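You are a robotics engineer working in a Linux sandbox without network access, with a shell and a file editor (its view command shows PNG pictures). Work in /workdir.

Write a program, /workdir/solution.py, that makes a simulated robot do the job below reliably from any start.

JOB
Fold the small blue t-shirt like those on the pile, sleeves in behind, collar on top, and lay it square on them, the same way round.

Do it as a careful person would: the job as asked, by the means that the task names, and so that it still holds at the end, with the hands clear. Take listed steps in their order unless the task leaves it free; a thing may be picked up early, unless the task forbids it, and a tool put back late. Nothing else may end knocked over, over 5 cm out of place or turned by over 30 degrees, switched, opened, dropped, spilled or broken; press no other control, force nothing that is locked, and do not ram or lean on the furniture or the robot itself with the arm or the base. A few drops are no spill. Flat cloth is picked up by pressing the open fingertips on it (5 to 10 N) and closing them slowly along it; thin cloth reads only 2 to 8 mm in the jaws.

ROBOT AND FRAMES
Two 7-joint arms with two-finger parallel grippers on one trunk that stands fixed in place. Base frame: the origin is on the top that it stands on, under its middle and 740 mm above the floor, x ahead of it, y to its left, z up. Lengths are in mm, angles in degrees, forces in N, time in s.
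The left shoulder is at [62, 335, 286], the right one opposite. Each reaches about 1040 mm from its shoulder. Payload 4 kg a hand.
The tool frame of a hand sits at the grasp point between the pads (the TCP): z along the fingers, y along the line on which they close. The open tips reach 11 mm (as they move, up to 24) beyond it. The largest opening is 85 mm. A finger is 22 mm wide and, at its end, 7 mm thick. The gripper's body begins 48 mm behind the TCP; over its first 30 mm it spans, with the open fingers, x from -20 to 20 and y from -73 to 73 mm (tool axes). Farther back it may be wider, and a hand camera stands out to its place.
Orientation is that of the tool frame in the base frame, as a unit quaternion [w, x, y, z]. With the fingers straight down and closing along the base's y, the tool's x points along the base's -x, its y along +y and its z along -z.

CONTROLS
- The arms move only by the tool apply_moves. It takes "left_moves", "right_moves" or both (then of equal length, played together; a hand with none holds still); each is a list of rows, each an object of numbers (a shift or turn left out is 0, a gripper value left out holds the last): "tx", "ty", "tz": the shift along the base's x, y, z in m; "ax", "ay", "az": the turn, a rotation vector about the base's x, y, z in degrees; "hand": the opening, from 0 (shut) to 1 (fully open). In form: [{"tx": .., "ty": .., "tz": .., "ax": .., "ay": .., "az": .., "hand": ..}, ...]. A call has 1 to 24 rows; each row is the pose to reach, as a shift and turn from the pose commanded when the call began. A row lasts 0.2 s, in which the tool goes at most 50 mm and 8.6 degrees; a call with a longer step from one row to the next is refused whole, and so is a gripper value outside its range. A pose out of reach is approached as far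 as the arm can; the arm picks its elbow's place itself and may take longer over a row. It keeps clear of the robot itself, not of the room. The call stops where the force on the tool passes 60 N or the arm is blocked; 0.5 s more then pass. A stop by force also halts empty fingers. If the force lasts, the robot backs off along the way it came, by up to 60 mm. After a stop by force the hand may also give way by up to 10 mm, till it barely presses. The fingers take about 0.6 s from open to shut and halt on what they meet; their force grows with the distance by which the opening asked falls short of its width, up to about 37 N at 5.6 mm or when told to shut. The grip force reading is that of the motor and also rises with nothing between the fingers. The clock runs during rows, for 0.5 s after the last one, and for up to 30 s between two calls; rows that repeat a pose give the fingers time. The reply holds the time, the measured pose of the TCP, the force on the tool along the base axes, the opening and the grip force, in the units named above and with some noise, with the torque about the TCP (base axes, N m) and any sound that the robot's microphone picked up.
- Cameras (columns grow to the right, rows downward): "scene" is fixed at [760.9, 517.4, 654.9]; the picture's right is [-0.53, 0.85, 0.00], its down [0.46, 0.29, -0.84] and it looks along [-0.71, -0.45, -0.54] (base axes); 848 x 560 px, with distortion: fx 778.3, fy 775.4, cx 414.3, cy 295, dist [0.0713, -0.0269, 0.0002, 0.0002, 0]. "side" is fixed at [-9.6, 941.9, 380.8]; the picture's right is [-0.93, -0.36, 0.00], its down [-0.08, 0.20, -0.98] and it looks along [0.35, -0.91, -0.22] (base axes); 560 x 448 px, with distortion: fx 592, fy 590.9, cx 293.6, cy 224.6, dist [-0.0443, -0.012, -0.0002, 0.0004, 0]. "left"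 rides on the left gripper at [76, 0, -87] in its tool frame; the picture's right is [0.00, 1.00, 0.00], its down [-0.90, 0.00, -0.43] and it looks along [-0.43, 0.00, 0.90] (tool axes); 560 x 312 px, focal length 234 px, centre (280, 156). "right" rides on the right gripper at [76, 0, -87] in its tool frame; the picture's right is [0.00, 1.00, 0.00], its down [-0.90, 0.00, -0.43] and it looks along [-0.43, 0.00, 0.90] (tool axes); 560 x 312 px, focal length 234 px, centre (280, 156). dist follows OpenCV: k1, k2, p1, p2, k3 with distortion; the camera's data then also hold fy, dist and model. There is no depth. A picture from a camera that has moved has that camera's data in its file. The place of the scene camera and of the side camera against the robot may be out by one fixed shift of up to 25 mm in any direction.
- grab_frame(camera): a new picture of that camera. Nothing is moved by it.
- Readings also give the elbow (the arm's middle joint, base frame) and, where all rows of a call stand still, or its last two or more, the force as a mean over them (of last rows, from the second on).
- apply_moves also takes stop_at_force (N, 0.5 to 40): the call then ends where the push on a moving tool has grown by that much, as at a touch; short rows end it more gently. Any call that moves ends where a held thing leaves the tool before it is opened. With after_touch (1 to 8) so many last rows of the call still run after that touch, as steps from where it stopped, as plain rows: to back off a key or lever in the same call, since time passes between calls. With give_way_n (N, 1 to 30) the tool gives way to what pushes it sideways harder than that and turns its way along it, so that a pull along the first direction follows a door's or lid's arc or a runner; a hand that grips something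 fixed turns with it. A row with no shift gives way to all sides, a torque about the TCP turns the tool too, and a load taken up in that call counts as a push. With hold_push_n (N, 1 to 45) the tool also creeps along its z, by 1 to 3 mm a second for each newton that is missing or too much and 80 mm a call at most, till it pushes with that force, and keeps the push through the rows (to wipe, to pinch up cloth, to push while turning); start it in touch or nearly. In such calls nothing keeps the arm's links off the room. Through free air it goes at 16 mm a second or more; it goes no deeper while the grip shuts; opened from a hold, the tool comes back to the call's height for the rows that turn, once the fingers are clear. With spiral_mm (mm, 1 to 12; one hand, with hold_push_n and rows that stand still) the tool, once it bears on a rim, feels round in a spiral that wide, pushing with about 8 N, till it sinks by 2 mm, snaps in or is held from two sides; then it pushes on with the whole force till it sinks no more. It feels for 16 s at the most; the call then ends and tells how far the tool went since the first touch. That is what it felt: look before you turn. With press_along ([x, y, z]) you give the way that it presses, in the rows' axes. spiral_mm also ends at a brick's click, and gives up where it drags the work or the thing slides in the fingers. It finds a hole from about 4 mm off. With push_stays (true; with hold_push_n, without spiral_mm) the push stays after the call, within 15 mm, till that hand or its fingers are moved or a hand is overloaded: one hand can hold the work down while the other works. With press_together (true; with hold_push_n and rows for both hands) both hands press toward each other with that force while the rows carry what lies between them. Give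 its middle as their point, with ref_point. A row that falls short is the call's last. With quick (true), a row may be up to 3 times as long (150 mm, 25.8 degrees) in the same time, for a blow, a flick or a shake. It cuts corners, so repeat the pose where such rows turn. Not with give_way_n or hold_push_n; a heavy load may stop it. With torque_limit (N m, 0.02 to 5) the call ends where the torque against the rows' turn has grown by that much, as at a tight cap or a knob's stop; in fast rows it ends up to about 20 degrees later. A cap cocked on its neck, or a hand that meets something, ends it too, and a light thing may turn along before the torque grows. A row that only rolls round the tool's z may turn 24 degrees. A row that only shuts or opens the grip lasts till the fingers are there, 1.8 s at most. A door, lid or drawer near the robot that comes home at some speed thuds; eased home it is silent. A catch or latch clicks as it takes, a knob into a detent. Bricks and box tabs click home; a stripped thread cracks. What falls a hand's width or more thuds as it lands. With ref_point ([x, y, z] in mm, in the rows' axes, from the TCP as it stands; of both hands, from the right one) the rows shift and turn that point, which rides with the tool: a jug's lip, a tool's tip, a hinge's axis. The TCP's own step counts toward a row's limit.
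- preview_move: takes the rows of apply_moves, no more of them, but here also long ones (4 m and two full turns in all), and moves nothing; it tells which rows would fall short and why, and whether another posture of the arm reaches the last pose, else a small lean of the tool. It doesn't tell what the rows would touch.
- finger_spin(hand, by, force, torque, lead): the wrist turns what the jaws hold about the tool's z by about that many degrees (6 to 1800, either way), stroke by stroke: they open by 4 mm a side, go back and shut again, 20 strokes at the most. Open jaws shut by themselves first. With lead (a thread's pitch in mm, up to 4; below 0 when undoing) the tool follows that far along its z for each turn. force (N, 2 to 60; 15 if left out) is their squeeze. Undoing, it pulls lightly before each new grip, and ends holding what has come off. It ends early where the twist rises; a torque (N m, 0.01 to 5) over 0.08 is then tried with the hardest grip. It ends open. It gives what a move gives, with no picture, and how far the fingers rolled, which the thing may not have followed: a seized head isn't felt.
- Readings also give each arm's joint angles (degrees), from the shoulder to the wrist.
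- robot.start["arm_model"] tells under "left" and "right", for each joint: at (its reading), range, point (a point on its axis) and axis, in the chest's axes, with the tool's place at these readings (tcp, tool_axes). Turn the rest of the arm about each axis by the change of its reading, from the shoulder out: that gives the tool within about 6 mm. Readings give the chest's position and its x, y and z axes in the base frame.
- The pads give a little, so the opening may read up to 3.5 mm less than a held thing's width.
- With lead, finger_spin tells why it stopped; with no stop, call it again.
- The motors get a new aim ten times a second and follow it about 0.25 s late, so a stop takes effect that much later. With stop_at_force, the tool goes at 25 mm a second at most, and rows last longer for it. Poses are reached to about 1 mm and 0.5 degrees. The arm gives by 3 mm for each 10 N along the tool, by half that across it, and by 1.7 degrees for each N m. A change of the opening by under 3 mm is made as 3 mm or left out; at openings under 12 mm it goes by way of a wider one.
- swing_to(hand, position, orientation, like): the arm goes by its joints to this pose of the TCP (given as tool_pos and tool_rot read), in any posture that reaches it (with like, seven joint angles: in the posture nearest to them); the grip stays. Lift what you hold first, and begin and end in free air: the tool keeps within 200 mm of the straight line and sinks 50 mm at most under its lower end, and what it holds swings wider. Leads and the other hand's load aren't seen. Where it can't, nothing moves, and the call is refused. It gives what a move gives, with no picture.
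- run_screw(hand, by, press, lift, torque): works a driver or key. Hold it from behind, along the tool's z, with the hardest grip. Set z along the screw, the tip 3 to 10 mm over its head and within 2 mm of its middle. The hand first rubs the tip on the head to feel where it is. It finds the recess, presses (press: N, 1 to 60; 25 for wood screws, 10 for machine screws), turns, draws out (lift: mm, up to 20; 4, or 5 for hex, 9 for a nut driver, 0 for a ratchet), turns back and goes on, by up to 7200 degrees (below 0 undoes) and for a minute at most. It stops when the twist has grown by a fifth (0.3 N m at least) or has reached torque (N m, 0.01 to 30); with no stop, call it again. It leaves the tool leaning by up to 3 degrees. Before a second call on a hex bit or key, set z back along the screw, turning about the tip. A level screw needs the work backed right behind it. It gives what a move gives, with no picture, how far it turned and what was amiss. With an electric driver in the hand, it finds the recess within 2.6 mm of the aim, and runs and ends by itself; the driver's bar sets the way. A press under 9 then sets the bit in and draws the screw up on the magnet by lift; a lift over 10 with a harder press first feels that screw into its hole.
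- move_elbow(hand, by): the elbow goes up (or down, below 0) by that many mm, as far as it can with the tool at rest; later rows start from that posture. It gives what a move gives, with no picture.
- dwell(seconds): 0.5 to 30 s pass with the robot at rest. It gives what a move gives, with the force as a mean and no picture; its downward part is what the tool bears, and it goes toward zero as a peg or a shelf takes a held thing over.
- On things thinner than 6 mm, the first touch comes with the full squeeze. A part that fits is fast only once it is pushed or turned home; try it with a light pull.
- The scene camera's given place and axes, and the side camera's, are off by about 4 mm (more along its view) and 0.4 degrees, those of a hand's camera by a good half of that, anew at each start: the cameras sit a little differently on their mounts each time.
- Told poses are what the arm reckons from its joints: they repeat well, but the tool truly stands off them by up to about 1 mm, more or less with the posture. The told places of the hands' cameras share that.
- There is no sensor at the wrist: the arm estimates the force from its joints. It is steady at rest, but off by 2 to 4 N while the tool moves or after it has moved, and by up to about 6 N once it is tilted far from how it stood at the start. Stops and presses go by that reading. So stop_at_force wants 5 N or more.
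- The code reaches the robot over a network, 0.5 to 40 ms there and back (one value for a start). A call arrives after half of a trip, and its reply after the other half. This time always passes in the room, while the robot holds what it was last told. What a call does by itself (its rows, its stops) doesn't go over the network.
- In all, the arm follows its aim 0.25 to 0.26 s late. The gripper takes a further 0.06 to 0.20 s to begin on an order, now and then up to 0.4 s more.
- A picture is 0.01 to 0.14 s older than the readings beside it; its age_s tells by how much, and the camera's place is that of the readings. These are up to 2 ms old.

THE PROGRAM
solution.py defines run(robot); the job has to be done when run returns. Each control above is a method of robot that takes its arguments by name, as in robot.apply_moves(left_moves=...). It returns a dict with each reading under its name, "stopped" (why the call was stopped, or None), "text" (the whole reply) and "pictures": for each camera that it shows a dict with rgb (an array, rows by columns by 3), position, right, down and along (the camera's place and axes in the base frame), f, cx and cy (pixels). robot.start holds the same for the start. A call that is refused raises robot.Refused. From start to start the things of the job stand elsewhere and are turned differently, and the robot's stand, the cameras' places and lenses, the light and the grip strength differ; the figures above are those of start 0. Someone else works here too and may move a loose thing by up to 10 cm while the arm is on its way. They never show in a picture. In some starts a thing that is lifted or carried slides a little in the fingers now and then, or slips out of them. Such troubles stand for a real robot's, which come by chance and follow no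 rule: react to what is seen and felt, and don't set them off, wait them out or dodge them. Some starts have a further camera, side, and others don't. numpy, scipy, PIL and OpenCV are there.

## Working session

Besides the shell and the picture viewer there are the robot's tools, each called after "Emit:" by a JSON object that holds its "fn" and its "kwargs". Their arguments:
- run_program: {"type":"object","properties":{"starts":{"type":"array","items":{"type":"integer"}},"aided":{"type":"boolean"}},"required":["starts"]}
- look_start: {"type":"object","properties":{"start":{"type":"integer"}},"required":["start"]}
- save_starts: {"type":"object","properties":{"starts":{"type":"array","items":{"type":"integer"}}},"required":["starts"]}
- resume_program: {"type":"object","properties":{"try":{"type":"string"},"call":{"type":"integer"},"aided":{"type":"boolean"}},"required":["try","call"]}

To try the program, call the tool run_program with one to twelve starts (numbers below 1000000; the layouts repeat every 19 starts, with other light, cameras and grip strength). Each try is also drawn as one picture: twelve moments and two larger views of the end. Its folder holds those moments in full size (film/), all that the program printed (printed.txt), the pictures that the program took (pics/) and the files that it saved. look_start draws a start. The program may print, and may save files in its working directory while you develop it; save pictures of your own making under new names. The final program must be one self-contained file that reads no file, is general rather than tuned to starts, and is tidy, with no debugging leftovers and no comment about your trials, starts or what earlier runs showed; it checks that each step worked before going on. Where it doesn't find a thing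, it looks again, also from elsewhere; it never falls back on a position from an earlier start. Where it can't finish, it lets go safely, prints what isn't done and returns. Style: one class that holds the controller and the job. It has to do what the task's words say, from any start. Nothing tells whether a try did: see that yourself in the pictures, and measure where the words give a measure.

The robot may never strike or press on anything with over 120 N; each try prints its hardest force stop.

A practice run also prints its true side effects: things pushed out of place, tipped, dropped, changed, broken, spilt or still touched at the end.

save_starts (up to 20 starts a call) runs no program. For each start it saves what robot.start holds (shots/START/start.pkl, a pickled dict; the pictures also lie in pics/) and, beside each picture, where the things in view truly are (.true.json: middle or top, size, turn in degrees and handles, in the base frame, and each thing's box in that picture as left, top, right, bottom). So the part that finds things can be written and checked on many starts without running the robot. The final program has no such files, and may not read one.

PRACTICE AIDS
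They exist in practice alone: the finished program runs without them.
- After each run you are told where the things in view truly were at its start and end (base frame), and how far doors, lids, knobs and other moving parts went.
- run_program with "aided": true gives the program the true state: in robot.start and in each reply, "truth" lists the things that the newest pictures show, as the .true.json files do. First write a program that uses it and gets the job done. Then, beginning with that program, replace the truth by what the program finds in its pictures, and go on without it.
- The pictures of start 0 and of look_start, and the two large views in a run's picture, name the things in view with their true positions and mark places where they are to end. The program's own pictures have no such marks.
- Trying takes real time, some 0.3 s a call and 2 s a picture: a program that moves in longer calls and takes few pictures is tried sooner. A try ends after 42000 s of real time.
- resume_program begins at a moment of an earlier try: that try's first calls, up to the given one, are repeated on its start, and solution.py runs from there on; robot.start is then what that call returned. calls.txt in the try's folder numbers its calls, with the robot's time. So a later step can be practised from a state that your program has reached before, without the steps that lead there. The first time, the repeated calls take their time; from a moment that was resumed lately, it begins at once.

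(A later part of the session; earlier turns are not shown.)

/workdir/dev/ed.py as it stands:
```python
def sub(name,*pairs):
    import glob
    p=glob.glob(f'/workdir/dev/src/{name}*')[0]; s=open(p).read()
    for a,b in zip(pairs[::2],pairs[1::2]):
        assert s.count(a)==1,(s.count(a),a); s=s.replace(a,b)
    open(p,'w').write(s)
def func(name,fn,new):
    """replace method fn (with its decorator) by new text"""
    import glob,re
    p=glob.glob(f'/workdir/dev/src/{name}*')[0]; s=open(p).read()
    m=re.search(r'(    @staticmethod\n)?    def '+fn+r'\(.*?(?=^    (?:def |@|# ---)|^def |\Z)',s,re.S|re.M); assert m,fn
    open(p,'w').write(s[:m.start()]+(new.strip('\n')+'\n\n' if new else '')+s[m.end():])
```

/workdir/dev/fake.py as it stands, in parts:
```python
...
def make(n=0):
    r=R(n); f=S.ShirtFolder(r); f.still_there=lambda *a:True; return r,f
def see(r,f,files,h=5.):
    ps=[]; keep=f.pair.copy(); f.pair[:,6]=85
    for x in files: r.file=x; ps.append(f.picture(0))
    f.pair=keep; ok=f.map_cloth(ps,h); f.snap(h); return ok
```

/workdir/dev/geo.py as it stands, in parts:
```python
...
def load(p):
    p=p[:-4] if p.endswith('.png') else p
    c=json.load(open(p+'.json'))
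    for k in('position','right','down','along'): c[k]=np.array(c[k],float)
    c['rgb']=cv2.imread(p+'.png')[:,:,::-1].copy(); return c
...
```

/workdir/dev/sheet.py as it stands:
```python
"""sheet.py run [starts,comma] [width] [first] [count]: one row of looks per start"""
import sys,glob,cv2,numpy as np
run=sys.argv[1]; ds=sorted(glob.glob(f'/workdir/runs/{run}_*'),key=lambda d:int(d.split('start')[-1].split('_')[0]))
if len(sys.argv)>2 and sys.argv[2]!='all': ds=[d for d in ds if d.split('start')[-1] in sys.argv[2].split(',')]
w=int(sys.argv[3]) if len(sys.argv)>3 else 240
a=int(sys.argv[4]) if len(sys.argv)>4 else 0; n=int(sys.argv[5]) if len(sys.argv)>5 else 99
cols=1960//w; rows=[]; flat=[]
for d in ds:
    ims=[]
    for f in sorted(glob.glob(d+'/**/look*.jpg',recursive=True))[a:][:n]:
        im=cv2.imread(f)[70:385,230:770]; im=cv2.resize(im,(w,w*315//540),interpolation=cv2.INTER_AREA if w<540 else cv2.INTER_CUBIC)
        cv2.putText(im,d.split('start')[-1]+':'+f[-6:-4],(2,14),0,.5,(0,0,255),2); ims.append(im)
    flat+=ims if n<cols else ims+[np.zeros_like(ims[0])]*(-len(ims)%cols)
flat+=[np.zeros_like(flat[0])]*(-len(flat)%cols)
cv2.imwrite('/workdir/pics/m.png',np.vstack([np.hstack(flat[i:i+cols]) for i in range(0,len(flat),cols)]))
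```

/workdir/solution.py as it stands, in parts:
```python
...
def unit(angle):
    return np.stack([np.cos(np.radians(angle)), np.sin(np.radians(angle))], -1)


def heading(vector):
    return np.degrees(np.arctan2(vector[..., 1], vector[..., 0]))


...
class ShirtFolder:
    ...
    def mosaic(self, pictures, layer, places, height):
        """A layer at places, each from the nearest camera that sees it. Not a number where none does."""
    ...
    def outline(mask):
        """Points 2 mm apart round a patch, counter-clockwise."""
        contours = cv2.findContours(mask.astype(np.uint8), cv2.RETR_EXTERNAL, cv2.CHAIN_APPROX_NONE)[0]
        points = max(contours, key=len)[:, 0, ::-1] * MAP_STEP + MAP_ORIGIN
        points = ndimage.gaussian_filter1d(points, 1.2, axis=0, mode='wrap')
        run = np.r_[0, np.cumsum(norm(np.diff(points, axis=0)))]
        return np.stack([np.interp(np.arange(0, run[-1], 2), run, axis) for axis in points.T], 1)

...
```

View /workdir/pics/m.png

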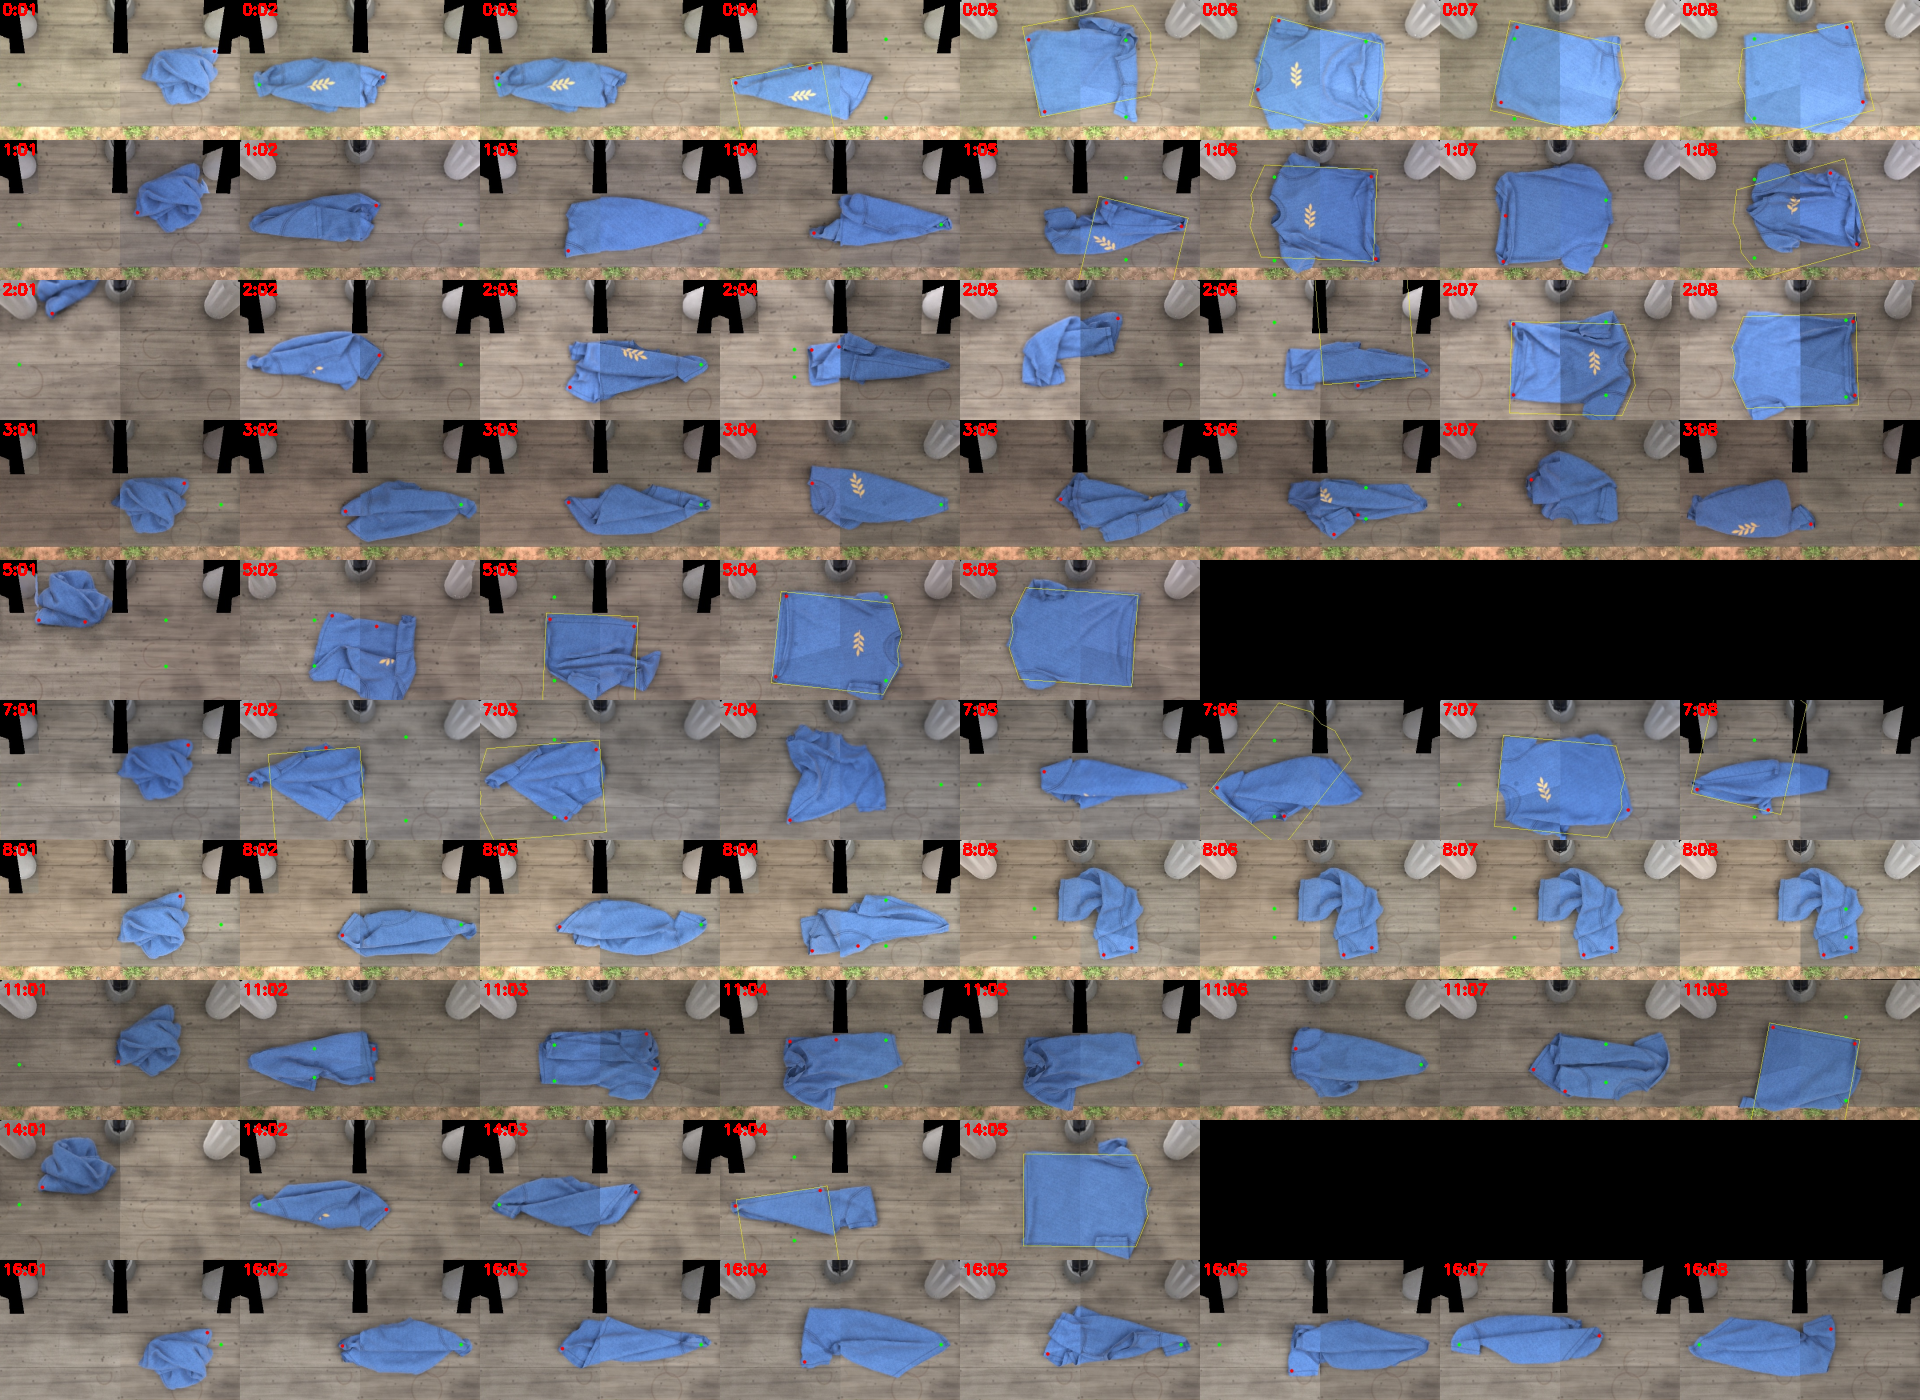

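```bash
cd /workdir; cat > dev/pick.py <<'E'
"""pick.py run width start:look ..."""
import sys,glob,cv2,numpy as np
run,w=sys.argv[1],int(sys.argv[2]); cols=1960//w; flat=[]
for a in sys.argv[3:]:
    s,n=a.split(':'); d=glob.glob(f'/workdir/runs/{run}_start{s}')[0]
    im=cv2.imread(f'{d}/look{int(n):02d}.jpg')[70:385,230:770]; im=cv2.resize(im,(w,w*315//540),interpolation=cv2.INTER_AREA if w<540 else cv2.INTER_CUBIC)
    im=np.clip(im*(200/np.percentile(im[...,0],97)),0,255).astype(np.uint8)
    cv2.putText(im,a,(2,14),0,.5,(0,0,255),2); flat.append(im)
flat+=[np.zeros_like(flat[0])]*(-len(flat)%cols)
cv2.imwrite('/workdir/pics/m.png',np.vstack([np.hstack(flat[i:i+cols]) for i in range(0,len(flat),cols)]))
E
python3 dev/pick.py 007 640 0:5 0:6 0:7 0:8 1:6 1:7 2:7 2:8 5:4 5:5 14:5 11:8 5:3 14:4 0:4; grep -h -E 'LET GO|!|preview|refused|rows .* real [0-9]+ .' runs/007_*/log.txt | cut -c1-200 | sed 's/[0-9.]\+/N/g' | sort | uniq -c | sort -rn | head -20; grep -c swing runs/007_*/log.txt | tr '\n' ' '
```

```text
      6    preview N left hand would fall short: row N (row N: the arm would meet the other arm; short by N mm and N degrees; another posture of the arm reaches the last pose)
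      3    preview N left hand would fall short: row N, N (row N: the arm would meet the other arm; short by N mm and N degrees; another posture of the arm reaches the last pose)
      2   [N] rows N real N stopped in row N (left hand): the arm was blocked (hand on the other arm); the commanded pose is now the measured one
      2    preview N right hand would fall short: row N, N, N, N, N, N (row N: joint N at its end (N is at the shoulder); short by N mm and N degrees; another posture of the arm reaches the last 
      2    preview N left hand would fall short: row N, N, N, N, N, N, N (row N: the arm would meet the robot's body; short by N mm and N degrees; another posture of the arm reaches the last pose)
      2    preview N left hand would fall short: row N, N, N (row N: the arm would meet the other arm; short by N mm and N degrees; another posture of the arm reaches the last pose)
      2      ! left hand out of reach, approached as far as the arm can: row N (row N: joint N at its end (N is at the shoulder); short by N mm and N degrees)
      1   [N] rows N real N stopped in row N (right hand): the arm was blocked; the commanded pose is now the measured one
      1   [N] rows N real N stopped in row N (left hand): the held thing left the tool; the commanded pose is now the measured one
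      1   [N] rows N real N stopped in row N (left hand): the force on the tool passed its limit at N N (the readings are from after the stop) (hand on the other arm); the commanded pose is now the me
      1   LET GO []
      1   LET GO [N]
      1   LET GO [N, N]
      1    preview N right hand would fall short: row N, N, N, N, N, N, N, N, N, N, N, N, N, N (row N: the arm would meet the robot's body; short by N mm and N degrees; no clear posture reaches
      1    preview N right hand would fall short: row N, N, N, N, N, N, N, N, N, N, N (row N: the arm would meet the robot's body; short by N mm and N degrees; another posture of the arm reaches t
      1    preview N right hand would fall short: row N, N, N, N, N, N, N, N, N (row N: the arm would meet the robot's body; short by N mm and N degrees; another posture of the arm reaches the last
      1    preview N right hand would fall short: row N, N, N, N, N, N, N (row N: the arm would meet the robot's body; short by N mm and N degrees; no clear posture reaches the last pose from here; it
      1    preview N right hand would fall short: row N, N, N, N, N, N, N (row N: the arm would meet the robot's body; short by N mm and N degrees; another posture of the arm reaches the last pose)
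      1    preview N right hand would fall short: row N, N, N, N, N, N, N (row N: the arm would meet the robot's body; short by N mm and N degrees; another posture of the arm reaches the last po
      1    preview N right hand would fall short: row N, N, N, N, N, N (row N: the arm would meet the robot's body; short by N mm and N degrees; another posture of the arm reaches the last pose)
runs/007_start0/log.txt:3 runs/007_start1/log.txt:4 runs/007_start11/log.txt:7 runs/007_start14/log.txt:3 runs/007_start16/log.txt:1 runs/007_start2/log.txt:6 runs/007_start3/log.txt:3 runs/007_start5/log.txt:7 runs/007_start7/log.txt:3 runs/007_start8/log.txt:5 
```

View /workdir/pics/m.png

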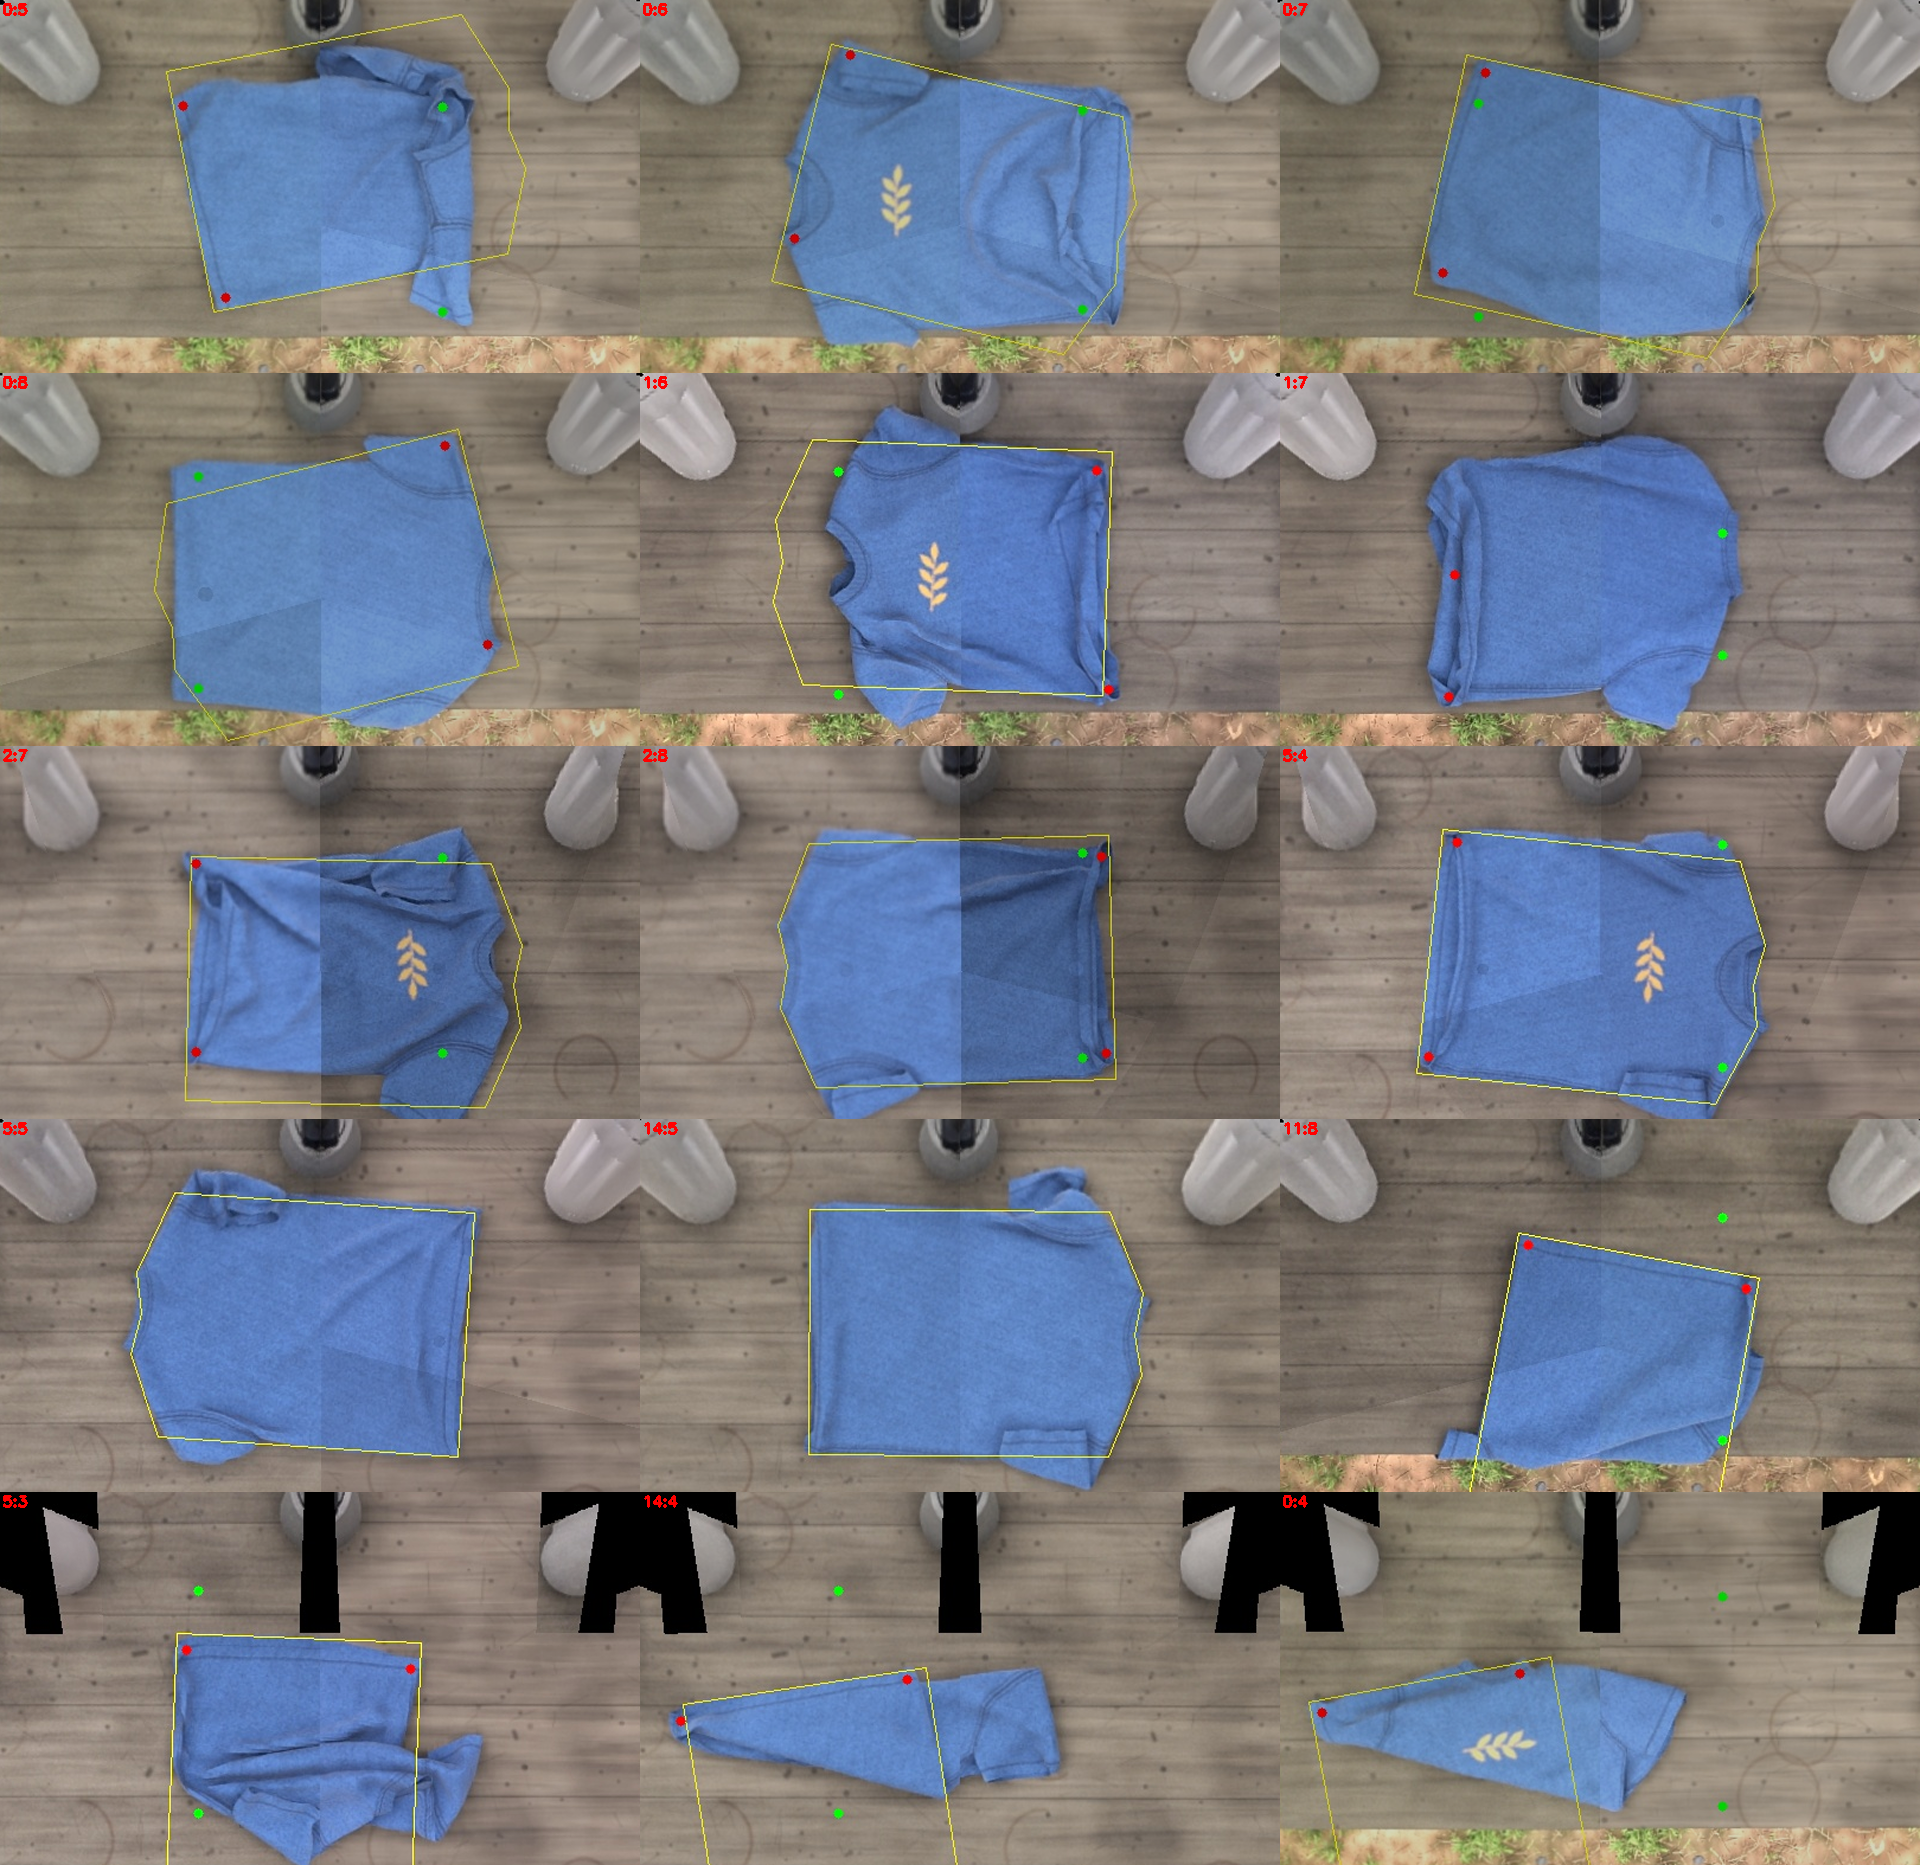

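```bash
cd /workdir
ls runs/007_start8/pics | head -14 | tr '\n' ' '; for s in 2 3 7 8 11 16; do echo == $s; grep -B4 -A2 'stopped in' runs/007_start$s/log.txt | cut -c1-230; done; grep -E 'hover wrong' runs/007_*/log.txt | awk '{print $NF}' | sort -n | tr '\n' ' '; grep -A12 'LOOK 8' runs/007_start0/log.txt | cut -c1-150 | grep -E 'hem|body'
```

```text
000_left.json 000_left.png 000_right.json 000_right.png 000_scene.json 000_scene.png 000_side.json 000_side.png 002_left.json 002_left.png 003_right.json 003_right.png 007_right.json 007_right.png == 2
== 3
== 7
   hover wrong 0
  [35.1] rows 5 real 603 
      l [136, -116, 0, -64, 0, 0, 0] err [2, 0, 4, 0] F [1, 2, 7] w 0.0 q [93, 43, 20, 106, -23, 36, 5] el [49, 44, 594]
      r [239, -364, 3, -49, -10, 11, 0] err [1, 0, 3, 0] F [2, 1, 10] w 2.7 q [-9, 33, 20, 143, -42, 26, 18] el [289, -371, 636]
  [36.0] rows 1 real 637 stopped in row 1 (left hand): the held thing left the tool; the commanded pose is now the measured one
      l [134, -112, 40, -64, 0, 0, 0] err [0, 0, 1, 0] F [-1, -1, -3] w 0.0 q [95, 38, 22, 106, -21, 40, 3] el [43, 68, 615]
      r [244, -372, 42, -64, -7, 8, 0] err [0, 0, -1, 0] F [0, 0, 0] w 2.7 q [8, 26, 40, 144, -40, 32, 3] el [248, -310, 662]
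== 8
   corner [372, 71] -1 len 123.24 127.47 skew 1.91 seam 0.77 0.61
   corner [350, 192] 1 len 202.63 124.44 skew 9.66 seam 0.43 0.68
   corner [350, 192] -1 len 124.44 202.63 skew 9.66 seam 0.68 0.43
  carry [[362.0, 80.0], [338.0, 174.0]] plans [(9.9, [0, 1]), (10.1, [0, 1]), (10.6, [1, 0]), (10.9, [1, 0]), (11.5, [1, 0]), (12.5, [1, 0])] took 6.8
  [109.3] rows 8 real 1831 stopped in row 8 (left hand): the arm was blocked (hand on the other arm); the commanded pose is now the measured one
      l [360, 84, 115, -63, -4, 8, 40] err [14, 78, 20, -3] F [2, 0, 0] w 40.5 q [49, 24, 25, 110, -7, 56, 45] el [177, 205, 670]
      r [339, 169, 118, 102, 10, -23, 40] err [-37, -95, 21, -12] F [0, 0, 3] w 40.5 q [80, 40, 18, 81, 5, 73, 23] el [115, -62, 605]
--
   corner [373, 73] -1 len 123.36 125.02 skew 1.77 seam 0.8 0.61
   corner [349, 193] 1 len 202.72 125.21 skew 9.04 seam 0.34 0.61
   corner [349, 193] -1 len 125.21 202.72 skew 9.04 seam 0.61 0.34
  carry [[362.0, 80.0], [338.0, 174.0]] plans [(9.8, [0, 1]), (9.9, [0, 1]), (11.1, [1, 0]), (11.6, [1, 0]), (11.7, [1, 0]), (12.6, [1, 0])] took 7.59
  [130.8] rows 8 real 1896 stopped in row 8 (right hand): the arm was blocked; the commanded pose is now the measured one
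      l [360, 84, 115, -63, -4, 8, 40] err [-5, 34, 23, 4] F [0, -4, 3] w 40.5 q [164, -38, 113, 111, 32, 61, -6] el [307, 389, 622]
      r [339, 169, 118, 102, 10, -23, 40] err [-41, -129, 35, -14] F [0, 2, 3] w 40.5 q [69, 36, -1, 86, 18, 74, 10] el [152, -102, 627]
--
   corner [373, 72] -1 len 126.05 126.25 skew 2.04 seam 0.95 0.61
   corner [349, 193] 1 len 203.31 125.52 skew 9.0 seam 0.27 0.61
   corner [349, 193] -1 len 125.52 203.31 skew 9.0 seam 0.61 0.27
  carry [[362.0, 80.0], [338.0, 174.0]] plans [(9.9, [0, 1]), (10.1, [0, 1]), (10.6, [1, 0]), (10.8, [1, 0]), (11.4, [1, 0]), (12.5, [1, 0])] took 9.98
  [162.6] rows 8 real 1983 stopped in row 8 (left hand): the arm was blocked (hand on the other arm); the commanded pose is now the measured one
      l [360, 84, 115, -63, -4, 8, 40] err [15, 77, 23, -3] F [1, 0, 2] w 40.5 q [48, 23, 23, 110, -6, 56, 44] el [176, 212, 673]
      r [339, 169, 118, 102, 10, -24, 40] err [-34, -97, 23, -12] F [0, 0, 2] w 40.5 q [73, 39, 5, 81, 14, 73, 15] el [144, -77, 611]
--
   hover wrong 0
  [186.6] rows 5 real 2130 
      l [338, 169, 1, 90, 0, -6, 0] err [0, -1, 3, 1] F [0, -3, 11] w 4.8 q [44, 35, 29, 133, -62, 27, -51] el [241, 164, 627]
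      r [364, 84, 2, 57, 5, 8, 0] err [0, 2, 2, 0] F [-2, 0, 4] w 2.7 q [62, 43, 13, 103, -21, 26, 23] el [203, -78, 591]
  [187.9] rows 2 real 2212 stopped in row 2 (left hand): the force on the tool passed its limit at 70 N (the readings are from after the stop) (hand on the other arm); the commanded pose is now the measured one
      l [338, 172, 45, 100, -15, -19, 0] err [-22, -23, 24, -2] F [4, -1, 2] w 4.4 q [23, 27, 20, 133, -55, 43, -55] el [240, 258, 660]
      r [362, 80, 43, 100, 13, 10, 0] err [33, 29, 21, -5] F [-1, 1, -1] w 2.4 q [52, 37, 2, 102, -11, 25, 53] el [220, -133, 622]
== 11
== 16
0 0 0 0 0 0 0 0 0 0 0 0 0 0 0 0 0 0 0 0 0 0 0 0 0 0 0 0 0 0 0 0 0 0 0 0 0 0 0 0 0 0 0 0 0 0 0 0 0 0 0 0 0 0 0 0 0 0 0 0 0 0 0 0 0 0 0 0 0 0 0 0 0 0 0 0 0 0 0 0 0 0 0 0 0 0 0 0 0 0 0 0 0 1 1 18 19 39    hem? [96, -187] [385, -185] chord 288.27 cover 0.98 score 0.74
   hem? [318, 227] [55, 166] chord 270.73 cover 0.95 score 1.07
   body [195, 212] -75.62 misfit [-28, -21, -12, -1, 5, 33, 38] face up False
```

```bash
cd /workdir; cat >> dev/fake.py <<'E'
def looks(d):
    """picture files of each look of a run folder"""
    import glob,json
    out=[]
    for f in sorted(glob.glob(d+'/pics/*t.png')):
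        if '/000_' in f: continue
        p=json.load(open(f[:-3]+'json'))['position']
        if p[2]<330: continue
        if 'left' in f and p[2]<420: out.append([])
        if out: out[-1].append(f)
    return out
def sheet(ims,w,out='/workdir/pics/m.png'):
    import cv2
    cols=1960//w; flat=[]
    for name,im in ims:
        im=im[70:385,230:770]; im=cv2.resize(im,(w,w*315//540),interpolation=cv2.INTER_AREA if w<540 else cv2.INTER_CUBIC); cv2.putText(im,name,(2,14),0,.5,(0,0,255),2); flat.append(im)
    flat+=[np.zeros_like(flat[0])]*(-len(flat)%cols)
    cv2.imwrite(out,np.vstack([np.hstack(flat[i:i+cols]) for i in range(0,len(flat),cols)]))
E
cat > /tmp/a.py <<'E'
import sys,glob; sys.path.insert(0,'/workdir/dev')
from fake import *
from solution import *
S.log=lambda *a:None
r,f=make(0); ims=[]
for a in '0:2 0:4 0:6 0:8 1:3 1:5 2:2 2:6 3:2 3:3 5:2 7:2 7:4 11:2 11:3 11:4 14:2 14:3 16:4 8:5'.split():
    s,n=a.split(':'); see(r,f,looks(f'/workdir/runs/007_start{s}')[int(n)-1])
    edge=f.outline(f.cloth)
    inward = unit(heading(ndimage.gaussian_filter1d(np.gradient(edge, axis=0), 5, axis=0,mode='wrap')) + 90)
    places = edge[:, None] + inward[:, None] * np.arange(5., 25)[:, None]
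    shade = np.nan_to_num(f.mosaic(f.pictures[:2], 'shade', places, 5.))
    shade = ndimage.uniform_filter1d(shade, 13, axis=0,mode='wrap')
    dips = (np.minimum(shade[:, :-12], shade[:, 12:]) - shade[:, 6:-6]); d=dips.max(1); o=dips.argmax(1)
    im=np.clip(f.image*(200/np.percentile(f.image[...,0][70:385,230:770],97)),0,255).astype(np.uint8)
    for p,v,k in list(zip(edge-9*inward,d,o))[::3]:
        if v>.02: cv2.circle(im,tuple(map(int,((p-[-130,-750])/1.5)[::-1])),2,(0,0,255) if v>.14 else (0,255,0) if v>.04 else (0,255,255),-1)
    ims.append((a,im))
sheet(ims,490)
E
python3 /tmp/a.py
```

```text
(no output)
```

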